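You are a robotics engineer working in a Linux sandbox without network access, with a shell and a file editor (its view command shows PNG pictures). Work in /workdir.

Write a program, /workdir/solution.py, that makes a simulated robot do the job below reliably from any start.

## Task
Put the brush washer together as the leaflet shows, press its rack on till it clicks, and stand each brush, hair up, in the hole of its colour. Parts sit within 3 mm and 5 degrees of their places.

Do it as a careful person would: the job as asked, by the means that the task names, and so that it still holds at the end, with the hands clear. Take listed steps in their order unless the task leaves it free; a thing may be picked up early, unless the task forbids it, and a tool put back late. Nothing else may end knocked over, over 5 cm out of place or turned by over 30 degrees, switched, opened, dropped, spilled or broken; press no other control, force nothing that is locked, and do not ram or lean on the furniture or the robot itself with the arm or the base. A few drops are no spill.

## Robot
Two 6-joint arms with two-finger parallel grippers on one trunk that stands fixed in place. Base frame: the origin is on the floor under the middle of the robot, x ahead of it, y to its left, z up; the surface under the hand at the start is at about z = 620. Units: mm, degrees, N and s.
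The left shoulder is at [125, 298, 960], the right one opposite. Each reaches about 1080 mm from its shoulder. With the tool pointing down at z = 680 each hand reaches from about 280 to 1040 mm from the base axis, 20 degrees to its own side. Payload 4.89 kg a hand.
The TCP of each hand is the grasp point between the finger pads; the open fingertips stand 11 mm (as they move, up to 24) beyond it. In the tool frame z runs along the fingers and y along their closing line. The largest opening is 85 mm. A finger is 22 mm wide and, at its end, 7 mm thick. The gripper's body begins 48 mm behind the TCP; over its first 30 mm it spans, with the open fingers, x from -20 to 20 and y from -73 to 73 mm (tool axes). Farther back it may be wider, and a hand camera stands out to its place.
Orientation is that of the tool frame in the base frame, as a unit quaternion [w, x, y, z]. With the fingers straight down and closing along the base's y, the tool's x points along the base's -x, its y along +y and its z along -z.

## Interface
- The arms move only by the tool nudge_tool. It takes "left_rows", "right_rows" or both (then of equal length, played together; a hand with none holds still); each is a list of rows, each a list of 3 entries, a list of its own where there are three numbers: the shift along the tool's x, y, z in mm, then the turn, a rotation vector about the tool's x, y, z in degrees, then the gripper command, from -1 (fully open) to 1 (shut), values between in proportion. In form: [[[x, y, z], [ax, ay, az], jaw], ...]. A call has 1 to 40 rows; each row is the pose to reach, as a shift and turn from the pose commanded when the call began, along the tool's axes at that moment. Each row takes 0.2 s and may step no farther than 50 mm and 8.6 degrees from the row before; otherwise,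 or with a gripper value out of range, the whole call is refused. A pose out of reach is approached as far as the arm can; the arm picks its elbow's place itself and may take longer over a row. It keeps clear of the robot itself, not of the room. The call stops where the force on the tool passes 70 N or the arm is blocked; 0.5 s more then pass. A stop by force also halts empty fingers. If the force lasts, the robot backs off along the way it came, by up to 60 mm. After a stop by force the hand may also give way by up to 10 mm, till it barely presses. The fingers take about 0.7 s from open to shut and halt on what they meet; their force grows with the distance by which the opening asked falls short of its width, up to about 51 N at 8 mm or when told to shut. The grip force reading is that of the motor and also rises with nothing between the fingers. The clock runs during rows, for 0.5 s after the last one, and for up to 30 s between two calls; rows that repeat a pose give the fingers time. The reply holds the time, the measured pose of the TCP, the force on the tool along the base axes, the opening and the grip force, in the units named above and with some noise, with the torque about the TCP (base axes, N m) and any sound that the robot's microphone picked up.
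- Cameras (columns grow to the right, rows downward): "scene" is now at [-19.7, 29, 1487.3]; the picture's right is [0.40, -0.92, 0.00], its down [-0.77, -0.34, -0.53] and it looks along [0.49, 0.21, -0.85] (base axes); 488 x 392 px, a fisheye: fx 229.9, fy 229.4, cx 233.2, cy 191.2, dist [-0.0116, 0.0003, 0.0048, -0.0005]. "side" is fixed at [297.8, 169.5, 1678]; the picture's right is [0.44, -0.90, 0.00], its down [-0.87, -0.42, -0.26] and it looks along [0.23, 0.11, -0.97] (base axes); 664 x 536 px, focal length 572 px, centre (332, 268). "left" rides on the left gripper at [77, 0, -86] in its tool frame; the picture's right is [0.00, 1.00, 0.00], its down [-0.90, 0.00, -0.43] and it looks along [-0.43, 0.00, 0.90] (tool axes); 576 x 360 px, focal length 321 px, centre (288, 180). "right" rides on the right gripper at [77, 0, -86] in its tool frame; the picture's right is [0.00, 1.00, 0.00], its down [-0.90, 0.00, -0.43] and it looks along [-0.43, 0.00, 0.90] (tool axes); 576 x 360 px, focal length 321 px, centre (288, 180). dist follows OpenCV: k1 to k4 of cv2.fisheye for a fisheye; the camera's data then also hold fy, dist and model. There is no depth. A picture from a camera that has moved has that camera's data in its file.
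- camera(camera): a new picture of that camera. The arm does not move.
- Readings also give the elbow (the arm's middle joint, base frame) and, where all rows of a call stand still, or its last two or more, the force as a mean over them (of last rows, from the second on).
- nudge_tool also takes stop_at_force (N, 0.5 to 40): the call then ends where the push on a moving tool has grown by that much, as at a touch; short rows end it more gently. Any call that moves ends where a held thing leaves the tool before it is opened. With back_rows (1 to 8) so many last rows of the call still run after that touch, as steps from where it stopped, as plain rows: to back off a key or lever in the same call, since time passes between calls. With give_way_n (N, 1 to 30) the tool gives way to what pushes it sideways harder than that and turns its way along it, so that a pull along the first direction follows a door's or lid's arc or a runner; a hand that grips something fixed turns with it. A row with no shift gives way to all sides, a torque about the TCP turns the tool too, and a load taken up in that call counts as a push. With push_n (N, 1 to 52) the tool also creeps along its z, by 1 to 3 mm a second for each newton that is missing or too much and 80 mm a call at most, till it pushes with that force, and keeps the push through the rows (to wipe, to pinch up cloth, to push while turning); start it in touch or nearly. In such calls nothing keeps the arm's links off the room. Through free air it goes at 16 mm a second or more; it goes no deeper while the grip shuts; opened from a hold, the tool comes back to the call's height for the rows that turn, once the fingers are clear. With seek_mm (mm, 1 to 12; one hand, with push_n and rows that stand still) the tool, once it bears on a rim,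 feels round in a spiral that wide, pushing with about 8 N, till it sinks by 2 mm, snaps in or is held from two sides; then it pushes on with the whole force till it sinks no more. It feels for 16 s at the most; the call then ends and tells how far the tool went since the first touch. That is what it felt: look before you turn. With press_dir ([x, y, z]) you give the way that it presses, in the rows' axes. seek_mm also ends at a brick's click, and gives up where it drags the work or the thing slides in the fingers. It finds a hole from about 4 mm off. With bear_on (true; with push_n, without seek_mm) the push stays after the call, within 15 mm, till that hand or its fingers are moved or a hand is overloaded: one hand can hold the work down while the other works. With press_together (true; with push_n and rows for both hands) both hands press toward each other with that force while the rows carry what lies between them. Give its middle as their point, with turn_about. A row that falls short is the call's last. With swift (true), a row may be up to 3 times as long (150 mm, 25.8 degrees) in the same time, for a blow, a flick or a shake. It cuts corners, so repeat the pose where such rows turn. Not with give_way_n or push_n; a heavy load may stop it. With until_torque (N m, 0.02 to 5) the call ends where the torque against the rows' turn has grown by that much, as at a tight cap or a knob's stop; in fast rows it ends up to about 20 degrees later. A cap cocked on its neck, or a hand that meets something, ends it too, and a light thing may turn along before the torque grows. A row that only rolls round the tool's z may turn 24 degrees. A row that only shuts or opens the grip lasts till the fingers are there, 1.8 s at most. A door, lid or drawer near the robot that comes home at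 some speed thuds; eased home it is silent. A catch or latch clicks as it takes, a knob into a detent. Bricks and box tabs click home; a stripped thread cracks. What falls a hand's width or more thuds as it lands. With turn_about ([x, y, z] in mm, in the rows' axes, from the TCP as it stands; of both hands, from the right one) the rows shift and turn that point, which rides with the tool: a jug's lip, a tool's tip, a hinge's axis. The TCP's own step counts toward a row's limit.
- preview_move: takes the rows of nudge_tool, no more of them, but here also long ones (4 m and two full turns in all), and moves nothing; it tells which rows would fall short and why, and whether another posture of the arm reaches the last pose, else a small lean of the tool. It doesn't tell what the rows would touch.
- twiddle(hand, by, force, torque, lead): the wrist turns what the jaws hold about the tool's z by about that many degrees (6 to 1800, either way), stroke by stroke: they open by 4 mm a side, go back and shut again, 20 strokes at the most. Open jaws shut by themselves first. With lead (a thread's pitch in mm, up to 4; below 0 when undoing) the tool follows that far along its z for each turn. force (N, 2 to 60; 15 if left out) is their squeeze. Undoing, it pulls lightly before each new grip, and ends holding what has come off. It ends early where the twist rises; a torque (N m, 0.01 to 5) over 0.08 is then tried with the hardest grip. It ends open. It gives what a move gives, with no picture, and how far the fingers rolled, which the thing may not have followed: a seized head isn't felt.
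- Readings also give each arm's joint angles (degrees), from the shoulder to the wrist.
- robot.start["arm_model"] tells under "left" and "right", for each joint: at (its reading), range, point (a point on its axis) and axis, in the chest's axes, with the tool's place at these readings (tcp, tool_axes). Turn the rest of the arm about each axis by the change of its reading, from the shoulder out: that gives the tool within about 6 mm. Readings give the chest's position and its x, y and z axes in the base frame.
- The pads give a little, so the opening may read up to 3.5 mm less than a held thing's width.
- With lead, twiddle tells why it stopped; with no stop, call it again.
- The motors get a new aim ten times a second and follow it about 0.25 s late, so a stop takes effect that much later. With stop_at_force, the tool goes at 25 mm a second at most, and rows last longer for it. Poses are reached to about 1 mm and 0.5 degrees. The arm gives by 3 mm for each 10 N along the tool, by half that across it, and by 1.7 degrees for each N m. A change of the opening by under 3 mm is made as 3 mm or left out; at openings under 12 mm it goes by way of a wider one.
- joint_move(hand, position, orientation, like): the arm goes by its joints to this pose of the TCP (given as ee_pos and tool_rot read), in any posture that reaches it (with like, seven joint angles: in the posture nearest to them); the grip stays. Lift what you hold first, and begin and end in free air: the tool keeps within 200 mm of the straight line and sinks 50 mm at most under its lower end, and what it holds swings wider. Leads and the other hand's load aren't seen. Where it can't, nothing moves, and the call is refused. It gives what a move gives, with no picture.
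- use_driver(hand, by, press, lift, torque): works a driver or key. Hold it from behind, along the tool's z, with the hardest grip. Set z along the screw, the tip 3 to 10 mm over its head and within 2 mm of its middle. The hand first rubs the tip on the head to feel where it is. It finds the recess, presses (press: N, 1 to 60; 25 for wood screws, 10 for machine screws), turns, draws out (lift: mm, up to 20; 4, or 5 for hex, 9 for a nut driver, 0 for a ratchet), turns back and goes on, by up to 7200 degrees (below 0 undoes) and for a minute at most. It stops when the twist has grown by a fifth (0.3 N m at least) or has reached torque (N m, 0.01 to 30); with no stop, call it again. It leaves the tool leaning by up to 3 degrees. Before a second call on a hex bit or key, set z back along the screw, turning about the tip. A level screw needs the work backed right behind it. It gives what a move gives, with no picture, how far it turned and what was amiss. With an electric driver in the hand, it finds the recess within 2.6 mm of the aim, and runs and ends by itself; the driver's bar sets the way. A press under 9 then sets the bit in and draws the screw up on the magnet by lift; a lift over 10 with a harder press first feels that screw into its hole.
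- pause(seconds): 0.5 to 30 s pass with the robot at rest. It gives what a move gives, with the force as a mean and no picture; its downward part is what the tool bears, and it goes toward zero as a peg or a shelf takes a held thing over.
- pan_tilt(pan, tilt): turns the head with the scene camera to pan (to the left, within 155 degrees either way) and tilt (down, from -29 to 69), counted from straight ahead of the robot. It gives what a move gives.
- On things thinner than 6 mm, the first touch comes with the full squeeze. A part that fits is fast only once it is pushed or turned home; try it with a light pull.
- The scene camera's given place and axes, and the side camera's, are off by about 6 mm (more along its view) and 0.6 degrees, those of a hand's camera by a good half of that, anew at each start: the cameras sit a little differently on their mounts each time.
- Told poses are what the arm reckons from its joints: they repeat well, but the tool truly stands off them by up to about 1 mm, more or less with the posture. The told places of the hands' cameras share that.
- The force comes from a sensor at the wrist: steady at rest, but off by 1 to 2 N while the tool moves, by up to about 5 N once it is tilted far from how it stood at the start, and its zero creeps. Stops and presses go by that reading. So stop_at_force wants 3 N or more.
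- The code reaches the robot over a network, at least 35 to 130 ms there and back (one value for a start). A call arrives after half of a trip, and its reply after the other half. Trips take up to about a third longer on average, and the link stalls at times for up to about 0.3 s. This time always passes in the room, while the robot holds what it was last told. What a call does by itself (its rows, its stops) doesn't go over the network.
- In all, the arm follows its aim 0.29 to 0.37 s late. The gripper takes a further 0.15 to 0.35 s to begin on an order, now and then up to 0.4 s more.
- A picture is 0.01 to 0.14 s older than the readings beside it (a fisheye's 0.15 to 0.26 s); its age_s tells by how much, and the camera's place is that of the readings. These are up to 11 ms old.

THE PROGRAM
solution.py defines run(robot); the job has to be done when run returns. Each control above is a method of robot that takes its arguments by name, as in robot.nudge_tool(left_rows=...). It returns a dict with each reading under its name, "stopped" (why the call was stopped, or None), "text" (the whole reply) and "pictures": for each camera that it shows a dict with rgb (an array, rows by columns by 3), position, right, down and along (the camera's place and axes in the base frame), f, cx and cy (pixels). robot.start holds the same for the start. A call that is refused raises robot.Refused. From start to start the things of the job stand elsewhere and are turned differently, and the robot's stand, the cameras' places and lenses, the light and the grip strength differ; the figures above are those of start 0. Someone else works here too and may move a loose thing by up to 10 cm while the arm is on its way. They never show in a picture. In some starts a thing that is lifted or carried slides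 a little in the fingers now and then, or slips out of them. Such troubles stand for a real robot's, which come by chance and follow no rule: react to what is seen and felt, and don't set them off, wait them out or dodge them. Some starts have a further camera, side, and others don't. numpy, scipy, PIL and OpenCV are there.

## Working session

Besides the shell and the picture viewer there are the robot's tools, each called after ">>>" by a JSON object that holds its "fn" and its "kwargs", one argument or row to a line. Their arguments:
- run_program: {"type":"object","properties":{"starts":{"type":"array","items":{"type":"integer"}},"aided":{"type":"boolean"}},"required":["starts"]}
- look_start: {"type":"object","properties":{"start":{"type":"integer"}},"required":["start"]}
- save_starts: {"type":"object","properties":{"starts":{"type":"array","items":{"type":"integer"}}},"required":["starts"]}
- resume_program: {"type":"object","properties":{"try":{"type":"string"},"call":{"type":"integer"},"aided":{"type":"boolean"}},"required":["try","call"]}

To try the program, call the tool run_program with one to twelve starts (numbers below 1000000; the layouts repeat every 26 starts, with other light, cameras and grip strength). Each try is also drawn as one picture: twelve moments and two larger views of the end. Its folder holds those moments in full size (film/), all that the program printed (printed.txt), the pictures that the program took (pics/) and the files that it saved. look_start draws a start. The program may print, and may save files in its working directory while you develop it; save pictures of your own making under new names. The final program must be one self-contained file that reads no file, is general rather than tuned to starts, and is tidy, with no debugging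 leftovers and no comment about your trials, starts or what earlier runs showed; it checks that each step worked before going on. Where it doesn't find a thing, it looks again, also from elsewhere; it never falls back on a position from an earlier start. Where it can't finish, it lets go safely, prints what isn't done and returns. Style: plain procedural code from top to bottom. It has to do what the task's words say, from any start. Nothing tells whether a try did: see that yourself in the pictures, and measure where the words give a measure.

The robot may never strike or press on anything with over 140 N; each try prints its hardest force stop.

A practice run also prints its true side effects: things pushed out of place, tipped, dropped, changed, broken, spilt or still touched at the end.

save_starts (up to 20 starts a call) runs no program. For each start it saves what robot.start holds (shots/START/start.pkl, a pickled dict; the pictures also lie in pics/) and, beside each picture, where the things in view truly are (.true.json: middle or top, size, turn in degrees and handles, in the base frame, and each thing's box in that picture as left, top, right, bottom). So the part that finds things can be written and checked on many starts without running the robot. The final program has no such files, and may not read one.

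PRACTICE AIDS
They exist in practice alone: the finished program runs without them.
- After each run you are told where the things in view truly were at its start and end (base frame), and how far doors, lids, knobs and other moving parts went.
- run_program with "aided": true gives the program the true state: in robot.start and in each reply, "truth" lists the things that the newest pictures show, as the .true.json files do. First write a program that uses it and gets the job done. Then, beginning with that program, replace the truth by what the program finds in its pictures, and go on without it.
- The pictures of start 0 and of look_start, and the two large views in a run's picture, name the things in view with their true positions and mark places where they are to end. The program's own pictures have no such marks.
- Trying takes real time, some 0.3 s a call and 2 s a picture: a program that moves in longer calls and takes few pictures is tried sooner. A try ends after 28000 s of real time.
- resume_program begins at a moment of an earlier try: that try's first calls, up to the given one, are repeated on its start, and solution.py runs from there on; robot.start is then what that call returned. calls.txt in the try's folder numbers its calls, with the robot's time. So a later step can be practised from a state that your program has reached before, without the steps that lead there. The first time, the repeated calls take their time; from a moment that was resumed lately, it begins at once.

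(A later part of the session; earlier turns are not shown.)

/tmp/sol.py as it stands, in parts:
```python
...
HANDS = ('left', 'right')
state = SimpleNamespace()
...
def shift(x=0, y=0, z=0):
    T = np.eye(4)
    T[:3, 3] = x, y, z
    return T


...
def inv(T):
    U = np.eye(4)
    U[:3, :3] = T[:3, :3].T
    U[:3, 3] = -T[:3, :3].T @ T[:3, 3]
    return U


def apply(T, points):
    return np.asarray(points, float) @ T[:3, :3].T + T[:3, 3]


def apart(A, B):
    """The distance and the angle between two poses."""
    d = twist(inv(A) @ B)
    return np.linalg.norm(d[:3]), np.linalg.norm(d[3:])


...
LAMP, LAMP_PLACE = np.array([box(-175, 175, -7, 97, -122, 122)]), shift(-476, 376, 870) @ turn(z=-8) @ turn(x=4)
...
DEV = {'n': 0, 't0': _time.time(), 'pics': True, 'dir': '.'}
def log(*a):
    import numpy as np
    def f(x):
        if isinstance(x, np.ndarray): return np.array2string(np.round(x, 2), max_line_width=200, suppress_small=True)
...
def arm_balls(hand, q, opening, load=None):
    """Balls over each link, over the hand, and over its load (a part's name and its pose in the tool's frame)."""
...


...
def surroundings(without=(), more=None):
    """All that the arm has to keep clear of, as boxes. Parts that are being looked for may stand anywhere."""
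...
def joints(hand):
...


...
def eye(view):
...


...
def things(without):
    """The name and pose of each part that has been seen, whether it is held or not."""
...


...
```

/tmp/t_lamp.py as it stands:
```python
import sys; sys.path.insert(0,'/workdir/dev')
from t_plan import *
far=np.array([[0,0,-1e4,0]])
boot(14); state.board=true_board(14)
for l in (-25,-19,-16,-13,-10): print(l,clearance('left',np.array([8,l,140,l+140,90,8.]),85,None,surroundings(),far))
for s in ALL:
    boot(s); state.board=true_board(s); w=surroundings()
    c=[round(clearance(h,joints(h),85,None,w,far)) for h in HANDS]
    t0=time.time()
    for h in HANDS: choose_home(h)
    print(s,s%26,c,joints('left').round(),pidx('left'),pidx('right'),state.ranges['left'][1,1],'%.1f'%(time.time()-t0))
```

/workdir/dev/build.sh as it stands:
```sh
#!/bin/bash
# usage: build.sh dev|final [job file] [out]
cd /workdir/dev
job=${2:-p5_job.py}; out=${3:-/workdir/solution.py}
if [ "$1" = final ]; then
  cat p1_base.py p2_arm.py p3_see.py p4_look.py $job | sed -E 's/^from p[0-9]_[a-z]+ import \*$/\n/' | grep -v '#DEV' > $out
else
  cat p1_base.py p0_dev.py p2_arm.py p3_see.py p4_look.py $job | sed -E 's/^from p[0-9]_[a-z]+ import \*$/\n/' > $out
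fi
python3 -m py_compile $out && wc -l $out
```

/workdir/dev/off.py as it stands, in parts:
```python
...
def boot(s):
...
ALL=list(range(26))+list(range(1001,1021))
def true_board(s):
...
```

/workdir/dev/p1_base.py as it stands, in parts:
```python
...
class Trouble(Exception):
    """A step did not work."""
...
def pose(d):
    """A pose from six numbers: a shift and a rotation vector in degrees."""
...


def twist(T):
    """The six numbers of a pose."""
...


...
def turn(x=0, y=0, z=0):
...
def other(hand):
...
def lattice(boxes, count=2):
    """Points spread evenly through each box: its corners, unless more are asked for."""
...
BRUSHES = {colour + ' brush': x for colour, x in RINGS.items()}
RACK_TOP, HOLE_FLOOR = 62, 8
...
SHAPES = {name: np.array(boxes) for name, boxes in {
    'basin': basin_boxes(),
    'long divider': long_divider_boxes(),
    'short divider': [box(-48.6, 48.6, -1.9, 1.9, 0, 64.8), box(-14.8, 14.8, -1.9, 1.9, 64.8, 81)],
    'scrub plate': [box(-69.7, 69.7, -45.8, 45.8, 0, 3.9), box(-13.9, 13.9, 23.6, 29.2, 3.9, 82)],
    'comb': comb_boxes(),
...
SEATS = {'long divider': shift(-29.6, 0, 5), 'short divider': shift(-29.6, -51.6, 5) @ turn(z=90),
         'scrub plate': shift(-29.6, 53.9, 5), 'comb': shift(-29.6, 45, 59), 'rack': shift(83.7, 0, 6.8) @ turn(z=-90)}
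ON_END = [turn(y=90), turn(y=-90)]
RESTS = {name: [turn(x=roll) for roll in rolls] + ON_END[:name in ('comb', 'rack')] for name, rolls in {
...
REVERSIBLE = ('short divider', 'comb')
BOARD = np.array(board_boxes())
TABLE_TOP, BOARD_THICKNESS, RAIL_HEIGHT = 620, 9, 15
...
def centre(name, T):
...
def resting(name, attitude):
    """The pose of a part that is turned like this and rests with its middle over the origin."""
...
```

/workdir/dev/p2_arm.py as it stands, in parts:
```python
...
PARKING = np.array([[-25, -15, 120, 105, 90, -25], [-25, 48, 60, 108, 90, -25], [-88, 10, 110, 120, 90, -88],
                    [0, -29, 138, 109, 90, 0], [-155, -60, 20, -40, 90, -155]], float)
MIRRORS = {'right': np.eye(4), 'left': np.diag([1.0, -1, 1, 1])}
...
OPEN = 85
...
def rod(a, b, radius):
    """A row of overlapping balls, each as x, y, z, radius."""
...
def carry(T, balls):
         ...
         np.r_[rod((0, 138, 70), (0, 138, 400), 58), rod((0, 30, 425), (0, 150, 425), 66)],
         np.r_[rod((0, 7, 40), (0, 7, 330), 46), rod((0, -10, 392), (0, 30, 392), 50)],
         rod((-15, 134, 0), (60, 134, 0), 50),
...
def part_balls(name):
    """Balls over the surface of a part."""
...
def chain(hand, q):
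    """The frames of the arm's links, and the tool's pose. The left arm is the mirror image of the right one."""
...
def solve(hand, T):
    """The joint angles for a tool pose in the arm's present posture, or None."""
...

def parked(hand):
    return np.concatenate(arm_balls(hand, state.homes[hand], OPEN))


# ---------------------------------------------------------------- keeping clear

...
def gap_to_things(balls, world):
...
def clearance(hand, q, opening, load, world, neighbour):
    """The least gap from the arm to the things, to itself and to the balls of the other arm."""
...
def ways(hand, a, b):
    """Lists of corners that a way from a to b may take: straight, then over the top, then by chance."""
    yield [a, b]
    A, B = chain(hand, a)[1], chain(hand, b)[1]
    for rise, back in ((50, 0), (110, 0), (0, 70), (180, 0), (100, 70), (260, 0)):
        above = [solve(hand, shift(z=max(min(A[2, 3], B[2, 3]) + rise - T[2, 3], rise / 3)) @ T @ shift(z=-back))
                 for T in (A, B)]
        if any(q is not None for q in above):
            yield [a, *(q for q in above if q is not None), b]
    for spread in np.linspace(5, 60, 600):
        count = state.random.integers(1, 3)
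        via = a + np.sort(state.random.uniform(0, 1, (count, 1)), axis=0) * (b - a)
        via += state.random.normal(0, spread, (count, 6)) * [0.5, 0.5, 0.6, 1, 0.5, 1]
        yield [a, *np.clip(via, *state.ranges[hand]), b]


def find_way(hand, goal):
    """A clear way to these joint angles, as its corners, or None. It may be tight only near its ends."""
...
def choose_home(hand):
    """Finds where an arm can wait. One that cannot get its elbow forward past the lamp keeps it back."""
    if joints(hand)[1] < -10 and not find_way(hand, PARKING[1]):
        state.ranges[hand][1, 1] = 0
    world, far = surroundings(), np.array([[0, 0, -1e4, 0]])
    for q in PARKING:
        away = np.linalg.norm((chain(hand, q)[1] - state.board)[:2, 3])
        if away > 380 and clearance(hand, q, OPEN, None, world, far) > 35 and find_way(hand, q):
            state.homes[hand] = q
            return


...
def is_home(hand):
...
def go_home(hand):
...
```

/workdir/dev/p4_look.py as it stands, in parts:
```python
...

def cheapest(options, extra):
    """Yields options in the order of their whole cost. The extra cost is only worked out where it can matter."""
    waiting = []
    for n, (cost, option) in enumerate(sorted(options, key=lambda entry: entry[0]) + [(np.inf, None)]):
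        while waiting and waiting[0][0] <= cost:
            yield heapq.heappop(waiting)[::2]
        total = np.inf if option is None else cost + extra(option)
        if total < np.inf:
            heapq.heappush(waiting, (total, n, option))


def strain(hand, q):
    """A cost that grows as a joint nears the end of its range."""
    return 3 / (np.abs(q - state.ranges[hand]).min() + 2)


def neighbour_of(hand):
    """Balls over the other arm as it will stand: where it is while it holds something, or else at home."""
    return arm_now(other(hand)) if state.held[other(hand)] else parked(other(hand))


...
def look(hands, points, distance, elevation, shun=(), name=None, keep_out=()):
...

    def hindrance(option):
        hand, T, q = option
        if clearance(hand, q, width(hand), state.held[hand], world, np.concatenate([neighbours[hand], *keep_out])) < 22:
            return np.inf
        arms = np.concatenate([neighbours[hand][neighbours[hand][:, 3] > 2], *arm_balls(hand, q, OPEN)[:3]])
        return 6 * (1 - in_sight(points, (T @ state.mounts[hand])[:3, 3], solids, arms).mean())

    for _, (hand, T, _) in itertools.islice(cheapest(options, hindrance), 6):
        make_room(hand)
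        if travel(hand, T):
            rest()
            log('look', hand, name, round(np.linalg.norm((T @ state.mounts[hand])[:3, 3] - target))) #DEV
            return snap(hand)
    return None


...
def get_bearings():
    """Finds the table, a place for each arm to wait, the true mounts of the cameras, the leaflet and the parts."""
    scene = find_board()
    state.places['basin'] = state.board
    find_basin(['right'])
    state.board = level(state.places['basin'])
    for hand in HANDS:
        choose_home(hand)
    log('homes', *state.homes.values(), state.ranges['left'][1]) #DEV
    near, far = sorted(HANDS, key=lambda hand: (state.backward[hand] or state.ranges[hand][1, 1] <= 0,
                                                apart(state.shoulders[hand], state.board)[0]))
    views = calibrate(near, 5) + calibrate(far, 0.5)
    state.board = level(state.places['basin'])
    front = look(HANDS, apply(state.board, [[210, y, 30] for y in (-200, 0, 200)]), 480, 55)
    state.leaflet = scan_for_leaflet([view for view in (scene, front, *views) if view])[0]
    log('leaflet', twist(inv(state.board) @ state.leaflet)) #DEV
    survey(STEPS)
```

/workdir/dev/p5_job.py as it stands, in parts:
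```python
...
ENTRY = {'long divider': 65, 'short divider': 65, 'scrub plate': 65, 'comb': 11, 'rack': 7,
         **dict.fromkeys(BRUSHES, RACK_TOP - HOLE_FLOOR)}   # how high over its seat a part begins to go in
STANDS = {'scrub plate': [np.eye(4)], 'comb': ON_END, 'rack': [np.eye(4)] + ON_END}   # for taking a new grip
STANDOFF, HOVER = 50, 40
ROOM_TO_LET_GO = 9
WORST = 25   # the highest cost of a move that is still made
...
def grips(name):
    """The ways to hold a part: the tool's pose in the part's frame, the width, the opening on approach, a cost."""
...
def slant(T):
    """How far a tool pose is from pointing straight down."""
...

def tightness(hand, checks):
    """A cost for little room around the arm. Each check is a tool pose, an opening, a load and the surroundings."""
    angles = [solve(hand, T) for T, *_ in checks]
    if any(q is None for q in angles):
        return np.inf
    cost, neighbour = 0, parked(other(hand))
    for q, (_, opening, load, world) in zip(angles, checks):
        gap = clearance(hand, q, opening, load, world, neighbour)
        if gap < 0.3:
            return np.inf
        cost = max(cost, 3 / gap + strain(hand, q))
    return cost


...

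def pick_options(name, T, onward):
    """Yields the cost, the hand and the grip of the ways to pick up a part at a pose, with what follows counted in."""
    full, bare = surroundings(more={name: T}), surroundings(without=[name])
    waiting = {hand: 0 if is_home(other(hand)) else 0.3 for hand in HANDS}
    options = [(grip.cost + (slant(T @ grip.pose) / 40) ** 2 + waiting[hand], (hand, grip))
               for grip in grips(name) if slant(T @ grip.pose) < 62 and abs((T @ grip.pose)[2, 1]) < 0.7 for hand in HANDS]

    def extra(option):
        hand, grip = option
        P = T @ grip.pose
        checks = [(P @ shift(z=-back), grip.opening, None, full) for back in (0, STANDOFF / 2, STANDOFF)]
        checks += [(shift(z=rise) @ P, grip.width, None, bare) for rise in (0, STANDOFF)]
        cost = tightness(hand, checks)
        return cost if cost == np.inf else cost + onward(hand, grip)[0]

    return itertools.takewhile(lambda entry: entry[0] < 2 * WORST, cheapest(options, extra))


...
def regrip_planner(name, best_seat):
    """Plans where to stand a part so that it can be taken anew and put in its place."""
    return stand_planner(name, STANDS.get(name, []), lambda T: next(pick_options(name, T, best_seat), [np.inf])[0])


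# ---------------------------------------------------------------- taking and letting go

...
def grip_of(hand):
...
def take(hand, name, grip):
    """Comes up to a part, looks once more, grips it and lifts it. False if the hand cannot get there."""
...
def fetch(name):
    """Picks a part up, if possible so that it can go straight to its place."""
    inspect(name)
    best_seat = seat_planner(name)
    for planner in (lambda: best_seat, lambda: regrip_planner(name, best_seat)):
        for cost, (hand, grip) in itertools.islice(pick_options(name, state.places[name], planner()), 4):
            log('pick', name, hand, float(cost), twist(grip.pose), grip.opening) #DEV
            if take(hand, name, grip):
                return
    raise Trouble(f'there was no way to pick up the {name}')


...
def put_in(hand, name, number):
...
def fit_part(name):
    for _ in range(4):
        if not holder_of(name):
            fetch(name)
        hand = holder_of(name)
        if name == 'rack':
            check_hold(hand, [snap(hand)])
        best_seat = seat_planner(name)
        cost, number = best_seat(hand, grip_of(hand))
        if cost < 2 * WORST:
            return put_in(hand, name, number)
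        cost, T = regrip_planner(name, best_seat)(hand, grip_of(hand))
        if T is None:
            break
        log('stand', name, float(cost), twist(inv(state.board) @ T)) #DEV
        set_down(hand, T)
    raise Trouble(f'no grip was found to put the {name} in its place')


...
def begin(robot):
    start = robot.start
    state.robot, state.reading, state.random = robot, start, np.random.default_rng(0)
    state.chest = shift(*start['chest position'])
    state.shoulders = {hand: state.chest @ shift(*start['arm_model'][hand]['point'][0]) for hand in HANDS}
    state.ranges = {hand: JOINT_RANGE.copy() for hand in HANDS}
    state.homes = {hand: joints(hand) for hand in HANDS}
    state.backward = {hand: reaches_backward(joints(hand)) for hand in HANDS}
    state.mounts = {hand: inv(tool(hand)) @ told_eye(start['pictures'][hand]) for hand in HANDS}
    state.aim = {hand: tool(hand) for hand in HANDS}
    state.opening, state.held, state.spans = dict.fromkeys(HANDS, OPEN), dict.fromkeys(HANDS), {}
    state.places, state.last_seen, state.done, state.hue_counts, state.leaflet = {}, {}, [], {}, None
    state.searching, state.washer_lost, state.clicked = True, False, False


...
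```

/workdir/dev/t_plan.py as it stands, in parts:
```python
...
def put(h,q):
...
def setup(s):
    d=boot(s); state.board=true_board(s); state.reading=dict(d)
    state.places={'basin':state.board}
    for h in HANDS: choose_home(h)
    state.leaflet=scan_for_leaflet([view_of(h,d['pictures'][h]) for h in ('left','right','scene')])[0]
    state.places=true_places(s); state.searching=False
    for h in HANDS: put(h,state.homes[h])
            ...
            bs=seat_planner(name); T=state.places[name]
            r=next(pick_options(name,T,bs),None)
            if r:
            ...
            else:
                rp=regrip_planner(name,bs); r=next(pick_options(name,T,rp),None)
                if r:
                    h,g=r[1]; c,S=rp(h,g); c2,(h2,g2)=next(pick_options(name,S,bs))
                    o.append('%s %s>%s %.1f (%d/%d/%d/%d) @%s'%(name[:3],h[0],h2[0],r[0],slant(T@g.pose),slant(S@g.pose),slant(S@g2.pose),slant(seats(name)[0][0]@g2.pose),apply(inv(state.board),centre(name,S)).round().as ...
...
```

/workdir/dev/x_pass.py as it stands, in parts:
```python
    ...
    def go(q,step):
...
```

```bash
cd /workdir && cat runs/011_start3/calls.txt | cut -c1-600; cat runs/011_start3/printed.txt | cut -c1-600; cat > /tmp/t_lamp2.py <<'E'
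import sys; sys.path.insert(0,'/workdir/dev')
from t_plan import *
def near(q):
    L=inv(state.board@LAMP_PLACE); best=[]
    for k,g in enumerate(arm_balls('left',q,85)):
        p=apply(L,g[:,:3]); c=np.clip(p,LAMP[0,0],LAMP[0,1]); d=np.linalg.norm(p-c,axis=1)-g[:,3]; i=d.argmin()
        best.append((round(d[i],1),k,i,p[i].round(),c[i].round()))
    return sorted(best,key=lambda b:b[0])[:2]
boot(14); state.board=true_board(14); print('contact',near(np.array([7.9,-13.2,140,126.8,90,8.])))
for s in ALL+[2010,2016,2036,2042,2062,2068,2088,2094,2114,2120,2140,2146,2166,2172]:
    boot(s); state.board=true_board(s); n=near(joints('left'))
    if n[0][0]<40: print(s,s%26,joints('left').round()[:3],n)
E
python3 /tmp/t_lamp2.py
```

```text
1 2.7 s nudge_tool
Not done: the left arm was stopped on its way: stopped in row 5 (left hand): the arm was blocked (upper arm on something outside); the commanded pose is now the measured one
contact [(np.float64(13.9), 2, np.int64(0), array([-215.,  -44., -146.]), array([-175.,   -7., -122.])), (np.float64(26.8), 1, np.int64(7), array([-247.,  -66., -121.]), array([-175.,   -7., -121.]))]
3 3 [  0. -29. 138.] [(np.float64(30.9), 1, np.int64(8), array([-261.,    6., -167.]), array([-175.,    6., -122.])), (np.float64(34.4), 2, np.int64(1), array([-196.,   97., -200.]), array([-175.,   97., -122.]))]
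4 4 [-21. -27. 137.] [(np.float64(35.2), 2, np.int64(1), array([-207.,  -47., -185.]), array([-175.,   -7., -122.])), (np.float64(67.0), 1, np.int64(7), array([-263., -102., -154.]), array([-175.,   -7., -122.]))]
5 5 [  1. -23. 119.] [(np.float64(0.8), 2, np.int64(2), array([-162.,  104., -168.]), array([-162.,   97., -122.])), (np.float64(18.2), 4, np.int64(0), array([ 219.,   25., -172.]), array([ 175.,   25., -122.]))]
6 6 [-21. -27. 137.] [(np.float64(36.4), 2, np.int64(2), array([-174.,  -29., -201.]), array([-174.,   -7., -122.])), (np.float64(68.6), 1, np.int64(7), array([-264., -103., -155.]), array([-175.,   -7., -122.]))]
7 7 [ -2.  13. 102.] [(np.float64(26.2), 2, np.int64(0), array([ -62.,  -78., -136.]), array([ -62.,   -7., -122.])), (np.float64(32.4), 1, np.int64(7), array([ -94., -105., -118.]), array([ -94.,   -7., -118.]))]
8 8 [ 16. -21. 130.] [(np.float64(22.5), 2, np.int64(2), array([-187.,  -42., -180.]), array([-175.,   -7., -122.])), (np.float64(70.6), 1, np.int64(7), array([-305.,  -46., -139.]), array([-175.,   -7., -122.]))]
11 11 [  1. -23. 119.] [(np.float64(0.7), 2, np.int64(2), array([-162.,  105., -168.]), array([-162.,   97., -122.])), (np.float64(18.2), 4, np.int64(0), array([ 219.,   25., -172.]), array([ 175.,   25., -122.]))]
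12 12 [-21. -27. 137.] [(np.float64(32.2), 2, np.int64(1), array([-215.,    2., -189.]), array([-175.,    2., -122.])), (np.float64(46.3), 1, np.int64(7), array([-271.,  -53., -158.]), array([-175.,   -7., -122.]))]
13 13 [-10.   1. 117.] [(np.float64(27.0), 2, np.int64(1), array([-114.,  -76., -147.]), array([-114.,   -7., -122.])), (np.float64(44.2), 1, np.int64(7), array([-175., -117., -106.]), array([-175.,   -7., -106.]))]
20 20 [-21. -27. 137.] [(np.float64(36.2), 2, np.int64(2), array([-173.,  -30., -201.]), array([-173.,   -7., -122.])), (np.float64(68.4), 1, np.int64(7), array([-263., -103., -155.]), array([-175.,   -7., -122.]))]
21 21 [-21. -27. 137.] [(np.float64(35.9), 2, np.int64(1), array([-207.,  -47., -186.]), array([-175.,   -7., -122.])), (np.float64(67.7), 1, np.int64(7), array([-263., -102., -155.]), array([-175.,   -7., -122.]))]
24 24 [-21. -27. 137.] [(np.float64(32.2), 2, np.int64(1), array([-215.,    2., -189.]), array([-175.,    2., -122.])), (np.float64(46.2), 1, np.int64(7), array([-271.,  -53., -158.]), array([-175.,   -7., -122.]))]
25 25 [-21. -27. 137.] [(np.float64(26.7), 2, np.int64(1), array([-158.,  -41., -186.]), array([-158.,   -7., -122.])), (np.float64(36.7), 1, np.int64(7), array([-214.,  -96., -155.]), array([-175.,   -7., -122.]))]
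1009 21 [-21. -27. 137.] [(np.float64(36.0), 2, np.int64(1), array([-207.,  -47., -186.]), array([-175.,   -7., -122.])), (np.float64(67.9), 1, np.int64(7), array([-263., -102., -155.]), array([-175.,   -7., -122.]))]
1011 23 [ -1.  12. 102.] [(np.float64(28.8), 2, np.int64(0), array([ -65.,  -81., -135.]), array([ -65.,   -7., -122.])), (np.float64(34.7), 1, np.int64(7), array([ -97., -108., -117.]), array([ -97.,   -7., -117.]))]
1012 24 [-21. -28. 137.] [(np.float64(32.8), 2, np.int64(1), array([-215.,    2., -190.]), array([-175.,    2., -122.])), (np.float64(47.1), 1, np.int64(7), array([-271.,  -54., -159.]), array([-175.,   -7., -122.]))]
1015 1 [-21. -27. 137.] [(np.float64(36.4), 2, np.int64(2), array([-173.,  -30., -201.]), array([-173.,   -7., -122.])), (np.float64(68.6), 1, np.int64(7), array([-264., -103., -155.]), array([-175.,   -7., -122.]))]
1017 3 [  0. -29. 138.] [(np.float64(30.5), 1, np.int64(8), array([-260.,    6., -167.]), array([-175.,    6., -122.])), (np.float64(34.3), 2, np.int64(1), array([-196.,   97., -200.]), array([-175.,   97., -122.]))]
1018 4 [-21. -27. 137.] [(np.float64(36.2), 2, np.int64(2), array([-174.,  -29., -201.]), array([-174.,   -7., -122.])), (np.float64(68.6), 1, np.int64(7), array([-264., -103., -155.]), array([-175.,   -7., -122.]))]
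1019 5 [  1. -23. 119.] [(np.float64(0.4), 2, np.int64(2), array([-162.,  104., -168.]), array([-162.,   97., -122.])), (np.float64(17.4), 4, np.int64(0), array([ 218.,   25., -171.]), array([ 175.,   25., -122.]))]
1020 6 [-21. -27. 137.] [(np.float64(36.2), 2, np.int64(2), array([-173.,  -29., -201.]), array([-173.,   -7., -122.])), (np.float64(68.5), 1, np.int64(7), array([-264., -103., -155.]), array([-175.,   -7., -122.]))]
2016 14 [ 16. -20. 130.] [(np.float64(21.4), 2, np.int64(2), array([-182.,  -42., -179.]), array([-175.,   -7., -122.])), (np.float64(65.8), 1, np.int64(7), array([-300.,  -45., -138.]), array([-175.,   -7., -122.]))]
2042 14 [ 15. -19. 137.] [(np.float64(25.0), 2, np.int64(1), array([-214.,  -39., -172.]), array([-175.,   -7., -122.])), (np.float64(55.4), 1, np.int64(7), array([-288.,  -50., -133.]), array([-175.,   -7., -122.]))]
2088 8 [ 17. -20. 129.] [(np.float64(19.6), 2, np.int64(1), array([-217.,  -35., -164.]), array([-175.,   -7., -122.])), (np.float64(61.3), 1, np.int64(7), array([-296.,  -45., -136.]), array([-175.,   -7., -122.]))]
2166 8 [ 18. -21. 118.] [(np.float64(0.1), 2, np.int64(2), array([-178.,  -40., -154.]), array([-175.,   -7., -122.])), (np.float64(66.4), 1, np.int64(7), array([-302.,  -39., -139.]), array([-175.,   -7., -122.]))]
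2172 14 [ 16. -19. 133.] [(np.float64(22.5), 2, np.int64(1), array([-216.,  -37., -168.]), array([-175.,   -7., -122.])), (np.float64(59.2), 1, np.int64(7), array([-293.,  -47., -135.]), array([-175.,   -7., -122.]))]
```

```bash
cd /workdir && python3 - <<'E'
p='dev/p2_arm.py'; s=open(p).read()
s=s.replace("""         np.r_[rod((0, 7, 40), (0, 7, 330), 46), rod((0, -10, 392), (0, 30, 392), 50)],""",
"""         np.r_[rod((0, 7, 40), (0, 7, 330), 46), rod((0, -10, 392), (0, 30, 392), 50),
               [(x, -22, z, 32) for x in (-21, 21) for z in (-21, 21)]],""")
s=s.replace("[0, -29, 138, 109, 90, 0], [-155, -60, 20, -40, 90, -155]]","[0, -32, 140, 108, 90, 0], [-160, -58, 18, -40, 90, -160]]")
s=s.replace("""        away = np.linalg.norm((chain(hand, q)[1] - state.board)[:2, 3])
        if away > 380 and clearance(hand, q, OPEN, None, world, far) > 35 and find_way(hand, q):""",
"""        away = apart(chain(hand, q)[1], state.board)[0]
        if away > 450 and clearance(hand, q, OPEN, None, world, far) > 30 and find_way(hand, q):""")
open(p,'w').write(s)
E
python3 /tmp/t_lamp.py | cut -c1-100
```

```text
-25 54.489393075128646
-19 33.88459162790555
-16 22.958856620246294
-13 9.4934289364856
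-10 -11.994602326587305
0 0 [73, 93] [-28.   2. 121. 123.  90. -28.] 0 0 107 0.0
1 1 [38, 93] [-155.  -84.   19.  -65.   90. -155.] 4 0 0 0.9
2 2 [34, 93] [-156.  -90.   28.  -63.   90. -156.] 4 0 0 0.9
3 3 [31, 93] [  0. -29. 138. 109.  90.   0.] 3 0 0 0.5
4 4 [35, 93] [-21. -27. 137. 110.  90. -21.] 3 0 0 0.9
5 5 [1, 93] [  1. -23. 119.  96.  90.   1.] 3 0 0 0.5
6 6 [36, 93] [-21. -27. 137. 110.  90. -21.] 3 0 0 0.8
7 7 [10, 93] [ -2.  13. 102. 115.  90.  -2.] 1 0 107 0.4
8 8 [22, 93] [ 16. -21. 130. 109.  90.  16.] 3 0 0 0.8
9 9 [13, 93] [-145.  -93.   51.  -42.   90. -145.] 4 0 0 0.6
10 10 [47, 93] [-19.  17.  98. 114.  90. -19.] 0 0 107 0.0
11 11 [1, 93] [  1. -23. 119.  96.  90.   1.] 3 0 0 0.5
12 12 [32, 93] [-21. -27. 137. 110.  90. -21.] 3 0 0 0.9
13 13 [19, 93] [-10.   1. 117. 118.  90. -10.] 3 0 107 0.8
14 14 [62, 93] [  0. -29. 138. 109.  90.   0.] 3 0 0 1.0
15 15 [89, 93] [-18.  -3. 120. 117.  90. -18.] 0 0 107 0.0
16 16 [60, 25] [-88.   6. 109. 115.  90. -88.] 2 0 107 0.0
17 17 [56, 24] [-88.   8. 109. 118.  90. -88.] 2 0 107 0.0
18 18 [90, 93] [-18.   1. 125. 126.  90. -18.] 0 0 107 0.0
19 19 [57, 25] [-88.   8. 110. 118.  90. -88.] 2 0 107 0.0
20 20 [36, 93] [-21. -27. 137. 110.  90. -21.] 3 0 0 0.8
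21 21 [36, 93] [-21. -27. 137. 110.  90. -21.] 3 0 0 0.9
22 22 [48, 93] [-33.  11. 120. 131.  90. -33.] 0 0 107 0.0
23 23 [30, 93] [  1.  -3. 119. 116.  90.   1.] 1 0 107 0.3
24 24 [32, 93] [-21. -27. 137. 110.  90. -21.] 3 0 0 0.8
25 25 [24, 93] [-21. -27. 137. 110.  90. -21.] 3 0 0 0.8
1001 13 [30, 93] [ -5.  -3. 131. 128.  90.  -5.] 1 0 107 0.3
1002 14 [62, 93] [  0. -29. 138. 109.  90.   0.] 3 0 0 1.0
1003 15 [88, 93] [-14.   3. 115. 118.  90. -14.] 0 0 107 0.0
1004 16 [84, 65] [-33.   2. 121. 123.  90. -33.] 2 0 107 0.0
1005 17 [56, 65] [-88.  10. 113. 122.  90. -88.] 2 0 107 0.0
1006 18 [46, 93] [-28.  13. 112. 126.  90. -28.] 0 0 107 0.0
1007 19 [56, 59] [-88.  10. 113. 123.  90. -88.] 2 0 107 0.0
1008 20 [19, 93] [-146.  -95.   55.  -39.   90. -146.] 4 0 0 1.0
1009 21 [36, 93] [-21. -27. 137. 110.  90. -21.] 3 0 0 0.8
1010 22 [70, 93] [-15.  12. 112. 124.  90. -15.] 0 0 107 0.0
1011 23 [12, 93] [ -1.  12. 102. 114.  90.  -1.] 1 0 107 0.4
1012 24 [33, 93] [-21. -28. 137. 110.  90. -21.] 3 0 0 0.8
1013 25 [31, 93] [-153.  -78.   16.  -62.   90. -153.] 4 0 0 0.9
1014 0 [36, 93] [-24.  18. 108. 126.  90. -24.] 0 0 107 0.0
1015 1 [36, 93] [-21. -27. 137. 110.  90. -21.] 3 0 0 0.8
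1016 2 [36, 93] [-155.  -89.   25.  -64.   90. -156.] 4 0 0 0.9
1017 3 [31, 93] [  0. -29. 138. 109.  90.  -0.] 3 0 0 0.5
1018 4 [36, 93] [-21. -27. 137. 110.  90. -21.] 3 0 0 0.9
1019 5 [0, 93] [  1. -23. 119.  96.  90.   1.] 3 0 0 0.5
1020 6 [36, 93] [-21. -27. 137. 110.  90. -21.] 3 0 0 0.8
```

```bash
cd /workdir && time python3 dev/t_plan.py 0 1 2 3 4 5 6 7 8 9 10 11 12
```

```text
0 homes 00 lim107 1s | lon l 1.2(0/0 w4 z29) | sho l 1.2(0/0 w4 z29) | scr l 1.7(0/0 w28 z29) | com l 3.3(0/0 w8 z6) | rac l>l 15.8 (29/59/52/37) @[ 125 -300   75] 259s | red r 5.1(44/45 w10 z87) 6s | yel r 5.0(37/52 w10 z103) 5s | gre r 5.1(37/52 w10 z103) 5s
Still running in the background as job /tmp/bash_jobs.1000/6b9d2cbc9fd8 (pid 4186).
```

```bash
kill -- -$(cat /tmp/bash_jobs.1000/6b9d2cbc9fd8/pid); cd /workdir && cat > /tmp/t_lamp3.py <<'E'
import sys; sys.path.insert(0,'/workdir/dev')
from t_plan import *
far=np.array([[0,0,-1e4,0]])
boot(13); state.board=true_board(13); w=surroundings()
lifts=list(range(-30,70,8)); print('   ',lifts)
for sw in range(-60,61,10):
    print(sw,[round(clearance('left',np.array([sw,l,max(115-max(l,0),40),l+max(115-max(l,0),40),90,sw]),85,None,w,far)) for l in lifts])
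E
python3 /tmp/t_lamp3.py
```

```text
    [-30, -22, -14, -6, 2, 10, 18, 26, 34, 42, 50, 58, 66]
-60 [-34, -10, -2, -6, -19, -38, -53, -29, -44, -85, -117, -117, -142]
-50 [-48, -10, -2, -2, -16, -43, -53, -31, 1, 8, -23, -50, -71]
-40 [-51, -20, 0, 2, -10, -38, -51, -31, -1, 36, 75, 52, 34]
-30 [-35, -24, 6, 7, -1, -28, -40, -31, -1, 36, 78, 79, 61]
-20 [-35, -7, 12, 16, 8, -15, -29, -24, -2, 36, 78, 48, -5]
-10 [-25, -7, 23, 29, 18, 0, -17, -20, 5, 38, 78, 48, -5]
0 [2, 11, 37, 43, 24, 16, 9, 7, 16, 45, 85, 48, -5]
10 [33, 44, 51, 38, 30, 31, 34, 38, 48, 71, 93, 48, -5]
20 [53, 53, 52, 34, 30, 42, 55, 68, 85, 93, 93, 48, -5]
30 [52, 53, 49, 30, 31, 50, 74, 93, 93, 93, 93, 48, -5]
40 [50, 47, 44, 27, 30, 59, 75, 69, 91, 93, 93, 48, -5]
50 [43, 41, 30, 21, 29, 68, 75, 50, 59, 93, 93, 60, 17]
60 [8, 30, 17, 11, 30, 76, 83, 50, 44, 54, 63, 75, 74]
```

```bash
cd /workdir && python3 - <<'E'
p='dev/p2_arm.py'; s=open(p).read()
s=s.replace('''straight, then over the top, then by chance."""''','''straight, over the top, swung inward, by chance."""''')
s=s.replace("""    for spread in np.linspace(5, 60, 600):""","""    for swing in (15, 25, 40):
        yield [a, np.r_[swing, a[1:]], np.r_[swing, b[1:]], b]
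    for spread in np.linspace(5, 60, 600):""")
open(p,'w').write(s)
p='dev/p4_look.py'; s=open(p).read()
a=s.index("def cheapest"); b=s.index("def strain")
s=s[:a]+'''def cheapest(options, extra, patience=40):
    """Yields options, the cheapest first. Their extra cost is worked out for at most so many possible ones ahead."""
    waiting = []
    for n, (cost, option) in enumerate(sorted(options, key=lambda entry: entry[0]) + [(np.inf, None)]):
        while waiting and (waiting[0][0] <= cost or len(waiting) >= patience):
            yield heapq.heappop(waiting)[::2]
        total = np.inf if option is None else cost + extra(option)
        if total < np.inf:
            heapq.heappush(waiting, (total, n, option))


'''+s[b:]
s=s.replace("""    for hand in HANDS:
        choose_home(hand)
""","""    for hand in ('right', 'left'):
        choose_home(hand)
        go_home(hand)
""")
s=s.replace("itertools.islice(cheapest(options, hindrance), 6)","itertools.islice(cheapest(options, hindrance, 100), 6)")
open(p,'w').write(s)
p='dev/p5_job.py'; s=open(p).read()
s=s.replace("def pick_options(name, T, onward):","def pick_options(name, T, onward, patience):")
s=s.replace("cheapest(options, extra))","cheapest(options, extra, patience))")
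s=s.replace("next(pick_options(name, T, best_seat), [np.inf])[0])","next(pick_options(name, T, best_seat, 4), [np.inf])[0])")
s=s.replace("""    for planner in (lambda: best_seat, lambda: regrip_planner(name, best_seat)):
        for cost, (hand, grip) in itertools.islice(pick_options(name, state.places[name], planner()), 4):""",
"""    for onward, patience in ((best_seat, 40), (regrip_planner(name, best_seat), 8)):
        for cost, (hand, grip) in itertools.islice(pick_options(name, state.places[name], onward, patience), 4):""")
s=s.replace("""        P = T @ grip.pose
        checks = [(P @ shift(z=-back), grip.opening""","""        P = T @ grip.pose
        if onward is None:
            return np.inf
        checks = [(P @ shift(z=-back), grip.opening""") if 0 else s
open(p,'w').write(s)
p='dev/t_plan.py'; s=open(p).read()
s=s.replace("pick_options(name,T,bs)","pick_options(name,T,bs,40)").replace("pick_options(name,T,rp)","pick_options(name,T,rp,8)").replace("pick_options(name,S,bs)","pick_options(name,S,bs,40)")
s=s.replace("    for h in HANDS: choose_home(h)\n","    for h in HANDS[::-1]: choose_home(h); put(h,state.homes[h])\n")
open(p,'w').write(s)
E
time timeout 500 python3 -m cProfile -s cumtime dev/t_plan.py 0 | head -40 | cut -c1-330
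```

```text
0 homes 00 lim107 1s | lon l 1.2(0/0 w4 z29) | sho l 1.2(0/0 w4 z29) | scr l 1.7(0/0 w28 z29) | com l 3.3(0/0 w8 z6) | rac r>l 17.9 (29/59/44/45) @[ 125 -250   75] 213s | red r 5.2(29/59 w10 z104) | yel r 5.0(37/52 w10 z103) | gre r 5.1(37/52 w10 z103)
         152265916 function calls (151819328 primitive calls) in 223.331 seconds

   Ordered by: cumulative time

   ncalls  tottime  percall  cumtime  percall filename:lineno(function)
    380/1    0.003    0.000  223.331  223.331 {built-in method builtins.exec}
        1    0.003    0.003  223.331  223.331 t_plan.py:1(<module>)
  3986/93    0.006    0.000  216.751    2.331 {built-in method builtins.next}
  4134/19    0.342    0.000  216.750   11.408 sol.py:966(cheapest)
169862/17927    1.886    0.000  216.697    0.012 sol.py:1273(extra)
   171620    1.607    0.000  208.249    0.001 sol.py:1218(tightness)
       85    0.000    0.000  192.228    2.262 sol.py:1309(best_stand)
385632/113681    0.104    0.000  191.997    0.002 {built-in method builtins.min}
      121    0.000    0.000  191.975    1.587 sol.py:1319(<genexpr>)
      141    0.001    0.000  191.975    1.362 sol.py:1310(whole_cost)
       16    0.005    0.000  191.504   11.969 sol.py:1327(<lambda>)
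   304326    2.370    0.000  146.424    0.000 sol.py:436(clearance)
   423145    1.366    0.000   77.766    0.000 sol.py:381(arm_balls)
   912978   37.029    0.000   44.513    0.000 sol.py:431(gap_between)
   306598   19.057    0.000   40.589    0.000 sol.py:421(gap_to_things)
  2540222    2.980    0.000   38.397    0.000 sol.py:296(carry)
   423209    7.681    0.000   37.893    0.000 sol.py:340(chain)
   857752   26.699    0.000   36.407    0.000 sol.py:354(solve)
  2844799   22.015    0.000   30.627    0.000 _index_tricks_impl.py:344(__getitem__)
  2679047    0.911    0.000   26.924    0.000 sol.py:45(turn)
  2679047    6.219    0.000   26.013    0.000 sol.py:26(pose)
   118811    0.364    0.000   22.492    0.000 sol.py:392(parked)
   306598    0.149    0.000   15.980    0.000 einsumfunc.py:1057(einsum)
   306598   15.831    0.000   15.831    0.000 {built-in method numpy._core._multiarray_umath.c_einsum}
  2679047   13.692    0.000   13.692    0.000 {Rodrigues}
  4934330   11.243    0.000   11.243    0.000 {method 'reduce' of 'numpy.ufunc' objects}
  6334663    8.083    0.000   11.150    0.000 _twodim_base_impl.py:176(eye)
  2613396    7.998    0.000    8.427    0.000 sol.py:56(apply)
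       26    0.946    0.036    8.350    0.321 sol.py:1266(pick_options)
  2708929    2.215    0.000    6.957    0.000 sol.py:39(shift)
  2066796    0.828    0.000    6.545    0.000 {method 'min' of 'numpy.ndarray' objects}
  2066796    0.519    0.000    5.718    0.000 _methods.py:45(_amin)
  1825989    0.705    0.000    5.413    0.000 {method 'sum' of 'numpy.ndarray' objects}
   946594    3.589    0.000    5.268    0.000 sol.py:49(inv)
real	3m43.497s
user	3m46.363s
sys	0m0.127s
```

```bash
cd /workdir && python3 - <<'E'
p='dev/p5_job.py'; s=open(p).read()
a=s.index("def tightness"); b=s.index("# ---------------------------------------------------------------- taking and letting go")
s=s[:a]+'''def leaning(T):
    """A cost for a tool pose that does not point straight down."""
    return (slant(T) / 35) ** 2 if slant(T) < 62 and abs(T[2, 1]) < 0.7 else np.inf


def tightness(hand, checks):
    """A cost for little room around the arm. Each check is a tool pose, an opening, a load and the surroundings."""
    cost = 0
    for T, opening, load, world in checks:
        q = solve(hand, T)
        gap = clearance(hand, q, opening, load, world, state.parked[other(hand)])
        if gap < 0.3:
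            return np.inf
        cost = max(cost, 3 / gap + strain(hand, q))
    return cost


def placing_cost(hand, name, grip, T, rise, full, bare):
    """The cost of lowering a part to a pose and letting go. The surroundings are given with and without it there."""
    P, opening = T @ grip.pose, min(grip.width + ROOM_TO_LET_GO, OPEN)
    checks = [(P @ shift(z=-back), opening, None, full) for back in (0, STANDOFF / 2, STANDOFF)]
    return tightness(hand, checks + [(shift(z=rise) @ P, grip.width, (name, inv(grip.pose)), bare)])


def seats(name):
    """The poses in which a part may end, each with a cost."""
    if name in BRUSHES:
        hole = state.places['rack'] @ shift(BRUSHES[name], 0, HOLE_FLOOR)
        return [(hole @ turn(z=90 + roll), 0 if roll % 180 == 0 else 4) for roll in range(0, 360, 30)]
    return [(state.places['basin'] @ SEATS[name] @ turn(z=roll), 0) for roll in (0, 180)[:1 + (name in REVERSIBLE)]]


def seat_planner(name):
    """Gives a function that tells, for a hand and a grip, the cost of its best seat and that seat's number."""
    options, bare, known = seats(name), surroundings(without=[name]), {}
    worlds = [surroundings(more={name: seat}) for seat, _ in options]

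    def best_seat(hand, grip):
        key = hand, grip.pose.tobytes()
        if key not in known:
            costs = [(cost, n) for n, (seat, cost) in enumerate(options) if slant(seat @ grip.pose) < 75]
            known[key] = next(cheapest(costs, lambda n: placing_cost(
                hand, name, grip, options[n][0], ENTRY[name] + HOVER, worlds[n], bare)), (np.inf, None))
        return known[key]

    return best_seat


def pick_options(name, T, attitudes, onward, patience):
    """Yields the cost, the hand and the grip of the ways to pick up a part at a pose.

    It is to be set down in one of the attitudes, at a cost that the onward function tells.
    """
    full, bare = surroundings(more={name: T}), surroundings(without=[name])
    waiting = {hand: 0 if is_home(other(hand)) else 0.3 for hand in HANDS}
    costs = [(grip.cost + leaning(T @ grip.pose) + min(leaning(A @ grip.pose) for A in attitudes), grip)
             for grip in grips(name) if T[2, :3] @ grip.pose[:3, 2] < 0]
    options = [(cost + waiting[hand], (hand, grip)) for cost, grip in costs if cost < WORST for hand in HANDS]

    def extra(option):
        hand, grip = option
        P = T @ grip.pose
        checks = [(P @ shift(z=-back), grip.opening, None, full) for back in (0, STANDOFF / 2, STANDOFF)]
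        checks += [(shift(z=rise) @ P, grip.width, None, bare) for rise in (0, STANDOFF)]
        cost = tightness(hand, checks)
        return cost if cost == np.inf else cost + onward(hand, grip)[0]

    return cheapest(options, extra, patience)


def free_places(name, attitudes):
    """Poses in which a part can rest on the board or the table, near where it is and near the basin, with costs."""
    here, bare, spots, found = centre(name, things(None)[name]), surroundings(without=[name]), [], []
    for x, y in itertools.product(range(-125, 451, 25), range(-450, 451, 25)):
        on_board = (np.abs([x, y]) < BOARD[0, 1, :2]).all()
        F = state.board @ shift(x, y, 0 if on_board else -BOARD_THICKNESS)
        low, high = (gap_to_things(carry(F, np.array([[0, 0, z, 0]])), bare) for z in (25, 90))
        if low > 24:
            detour = np.linalg.norm(F[:2, 3] - here[:2]) / 200 + np.hypot(x, y) / 400
            spots.append((detour + (90 - high) / 20 + (not on_board), on_board, F))
    for cost, on_board, F in sorted(spots, key=lambda entry: entry[0])[:90:3]:
        for attitude, yaw in itertools.product(attitudes, range(0, 360, 30)):
            T = F @ turn(z=yaw) @ resting(name, attitude)
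            corners = apply(inv(state.board) @ T, lattice(SHAPES[name]))[..., :2]
            low, high = BOARD[0 if on_board else 1, :, :2]
            if ((corners > low + 6) & (corners < high - 6)).all():
                found.append((cost, T))
    return [(cost, T) for cost, T in found if gap_to_things(carry(shift(z=12) @ T, part_balls(name)), bare) > 9]


def stand_planner(name, attitudes, onward):
    """Gives a function that tells, for a hand and a grip, the cost of a good place to set a part down, and that pose."""
    places, bare, known = free_places(name, attitudes), surroundings(without=[name]), {}

    def best_stand(hand, grip):
        def extra(n):
            T = places[n][1]
            if solve(hand, T @ grip.pose) is None:
                return np.inf
            cost = placing_cost(hand, name, grip, T, HOVER, surroundings(more={name: T}), bare)
            if cost < np.inf and n not in known:
                known[n] = onward(T)
            return cost + known.get(n, 0)

        options = sorted((cost, n) for n, (cost, T) in enumerate(places) if slant(T @ grip.pose) < 70)
        cost, n = next(cheapest(options[:150], extra, 6), (np.inf, None))
        return cost, None if n is None else places[n][1]

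    return best_stand


def regrip_planner(name, best_seat):
    """Plans where to stand a part so that it can be taken anew and put in its place."""
    return stand_planner(name, STANDS[name], lambda T: next(pick_options(name, T, UPRIGHT, best_seat, 6), [np.inf])[0])


def ways_to_pick(name):
    """Yields a few ways to pick up a part: first those that take it straight to its place."""
    T, best_seat = state.places[name], seat_planner(name)
    yield from itertools.islice(pick_options(name, T, UPRIGHT, best_seat, 40), 4)
    if name in STANDS:
        yield from itertools.islice(pick_options(name, T, STANDS[name], regrip_planner(name, best_seat), 8), 4)


'''+s[b:]
a=s.index("    best_seat = seat_planner(name)\n    for onward"); b=s.index("    raise Trouble(f'there was no way to pick up")
s=s[:a]+'''    for cost, (hand, grip) in ways_to_pick(name):
        log('pick', name, hand, float(cost), twist(grip.pose), grip.opening) #DEV
        if take(hand, name, grip):
            return
'''+s[b:]
s=s.replace("STANDS = {'scrub plate': [np.eye(4)], 'comb': ON_END, 'rack': [np.eye(4)] + ON_END}","STANDS = {'scrub plate': UPRIGHT, 'comb': ON_END, 'rack': UPRIGHT + ON_END}")
s=s.replace("""        if cost < 2 * WORST:
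            return put_in(hand, name, number)
        cost, T = regrip_planner(name, best_seat)(hand, grip_of(hand))
""","""        if cost < WORST:
            return put_in(hand, name, number)
        cost, T = regrip_planner(name, best_seat)(hand, grip_of(hand)) if name in STANDS else (cost, None)
""")
s=s.replace("    state.backward = {","    state.parked = {hand: np.concatenate(arm_balls(hand, joints(hand), OPEN)) for hand in HANDS}\n    state.backward = {")
open(p,'w').write(s)
p='dev/p1_base.py'; s=open(p).read()
s=s.replace("ON_END = [turn(y=90), turn(y=-90)]","UPRIGHT, ON_END = [np.eye(4)], [turn(y=90), turn(y=-90)]")
open(p,'w').write(s)
p='dev/p2_arm.py'; s=open(p).read()
s=s.replace('''def parked(hand):
    return np.concatenate(arm_balls(hand, state.homes[hand], OPEN))


''','')
s=s.replace("            state.homes[hand] = q\n","            state.homes[hand], state.parked[hand] = q, np.concatenate(arm_balls(hand, q, OPEN))\n")
open(p,'w').write(s)
p='dev/p4_look.py'; s=open(p).read()
s=s.replace("parked(other(hand))","state.parked[other(hand)]")
open(p,'w').write(s)
p='dev/t_plan.py'; s=open(p).read()
s=s.replace("pick_options(name,T,bs,40)","pick_options(name,T,UPRIGHT,bs,40)").replace("rp=regrip_planner(name,bs); r=next(pick_options(name,T,rp,8),None)","rp=regrip_planner(name,bs) if name in STANDS else None; r=rp and next(pick_options(name,T,STANDS[name],rp,8),None)").replace("pick_options(name,S,bs,40)","pick_options(name,S,UPRIGHT,bs,40)")
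open(p,'w').write(s)
E
time timeout 500 python3 dev/t_plan.py 0 1 2 3
```

```text
0 homes 00 lim107 1s | lon l 1.2(0/0 w4 z29) | sho l 1.2(0/0 w4 z29) | scr l 1.7(0/0 w28 z29) | com l 3.3(0/0 w8 z6) | rac l>l 16.4 (29/59/44/45) @[ 125 -300   75] 34s | red r 6.4(37/52 w10 z103) | yel r 6.2(37/52 w10 z103) | gre r 6.1(44/45 w10 z87)
1 homes 40 lim0 1s | lon r 1.5(0/0 w4 z29) | sho r 1.2(0/0 w4 z29) | scr r 5.0(37/37 w28 z32) | com r 3.1(0/0 w8 z6) | rac r>r 15.9 (30/59/52/37) @[ 125 -275   75] 24s | red r 6.1(44/45 w10 z87) | yel r 6.1(44/45 w10 z87) | gre r 6.1(44/45 w10 z87)
2 homes 40 lim0 1s | lon r 1.4(7/7 w4 z29) | sho r 1.2(0/0 w4 z29) | scr r 1.7(0/0 w28 z29) | com r 3.4(0/0 w8 z6) | rac r>r 17.3 (37/52/52/37) @[ 125 -300   75] 19s | red r 6.1(44/45 w10 z87) | yel r 6.1(44/45 w10 z87) | gre r 6.1(44/45 w10 z87)
3 homes 30 lim0 1s | lon r 1.2(0/0 w4 z29) | sho r 1.2(0/0 w4 z29) | scr r 3.0(14/14 w28 z39) | com r 3.1(0/0 w8 z6) | rac r>r 20.8 (37/52/52/37) @[ -75 -400   75] 10s | red r 6.1(44/45 w10 z87) | yel r 6.1(44/45 w10 z87) | gre r 6.1(44/45 w10 z87)
real	1m43.252s
user	2m0.740s
sys	0m0.321s
```

```bash
cd /workdir && dev/build.sh dev
(timeout 1500 python3 dev/t_plan.py 4 5 6 7 8 9 10 11 12 13 14 15 16 17 18 19 20 21 22 23 24 25 > /tmp/plan.txt 2>&1 &)
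```

```text
1573 /workdir/solution.py
```

>>> {"fn": "run_program", "kwargs": {
  "starts": [3]
}}

```text
start 3: the program ran to its end; ended at 622 s after 278 calls; force stops 0; side effects: none; picture: runs/015_start3/film.png
truly, at the start (base frame, mm): long divider middle [668.0, 140.0, 672.0], turned -180.0 degrees; short divider middle [583.0, 140.0, 672.0], turned -90.0 degrees; scrub plate middle [655.0, 305.0, 670.0], turned 125.0 degrees; wiper comb middle [424.0, 101.0, 644.0], turned -9.0 degrees; flat wash brush middle [556.0, -371.0, 649.0], turned -90.0 degrees; stippling brush middle [555.0, -309.0, 649.0], turned -90.0 degrees; pointed brush middle [556.0, -431.0, 649.0], turned -90.0 degrees; brush rack middle [502.0, -491.0, 646.0], turned 172.0 degrees; brush basin middle [588.0, -100.0, 664.0], turned -90.0 degrees; washer parts board middle [588.0, -100.0, 635.0], turned -90.0 degrees
truly, at the end (base frame, mm): long divider middle [558.0, -103.0, 674.0], turned -90.0 degrees; short divider middle [559.0, -151.0, 674.0], turned -90.0 degrees; scrub plate middle [559.0, -46.0, 675.0], turned -90.0 degrees; wiper comb middle [558.0, -55.0, 702.0], turned -90.0 degrees; flat wash brush middle [556.0, -371.0, 649.0], turned -90.0 degrees; stippling brush middle [556.0, -309.0, 649.0], turned -90.0 degrees; pointed brush middle [556.0, -431.0, 649.0], turned -90.0 degrees; brush rack middle [672.0, -100.0, 667.0], turned -90.0 degrees; brush basin middle [589.0, -100.0, 664.0], turned -90.0 degrees; washer parts board middle [588.0, -100.0, 635.0], turned -90.0 degrees; top plan chest drawer middle [669.0, -100.0, 532.0], slid to 0.0 (shut 0.0, open 613.0); brush washer leaflet middle [907.0, -43.0, 753.0], turned -84.0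 degrees; second plan chest drawer middle [669.0, -100.0, 431.0], slid to 0.0 (shut 0.0, open 613.0); third plan chest drawer middle [669.0, -100.0, 330.0], slid to 0.0 (shut 0.0, open 613.0)
truly, parts that move: top plan chest drawer slides from 0 (shut) to 613 (open) mm: 0 at the start, 0 to 0 on the way, 0 at the end; second plan chest drawer slides from 0 (shut) to 613 (open) mm: 0 at the start, 0 to 0 on the way, 0 at the end; third plan chest drawer slides from 0 (shut) to 613 (open) mm: 0 at the start, 0 to 0 on the way, 0 at the end
Not done: the rack did not click
```

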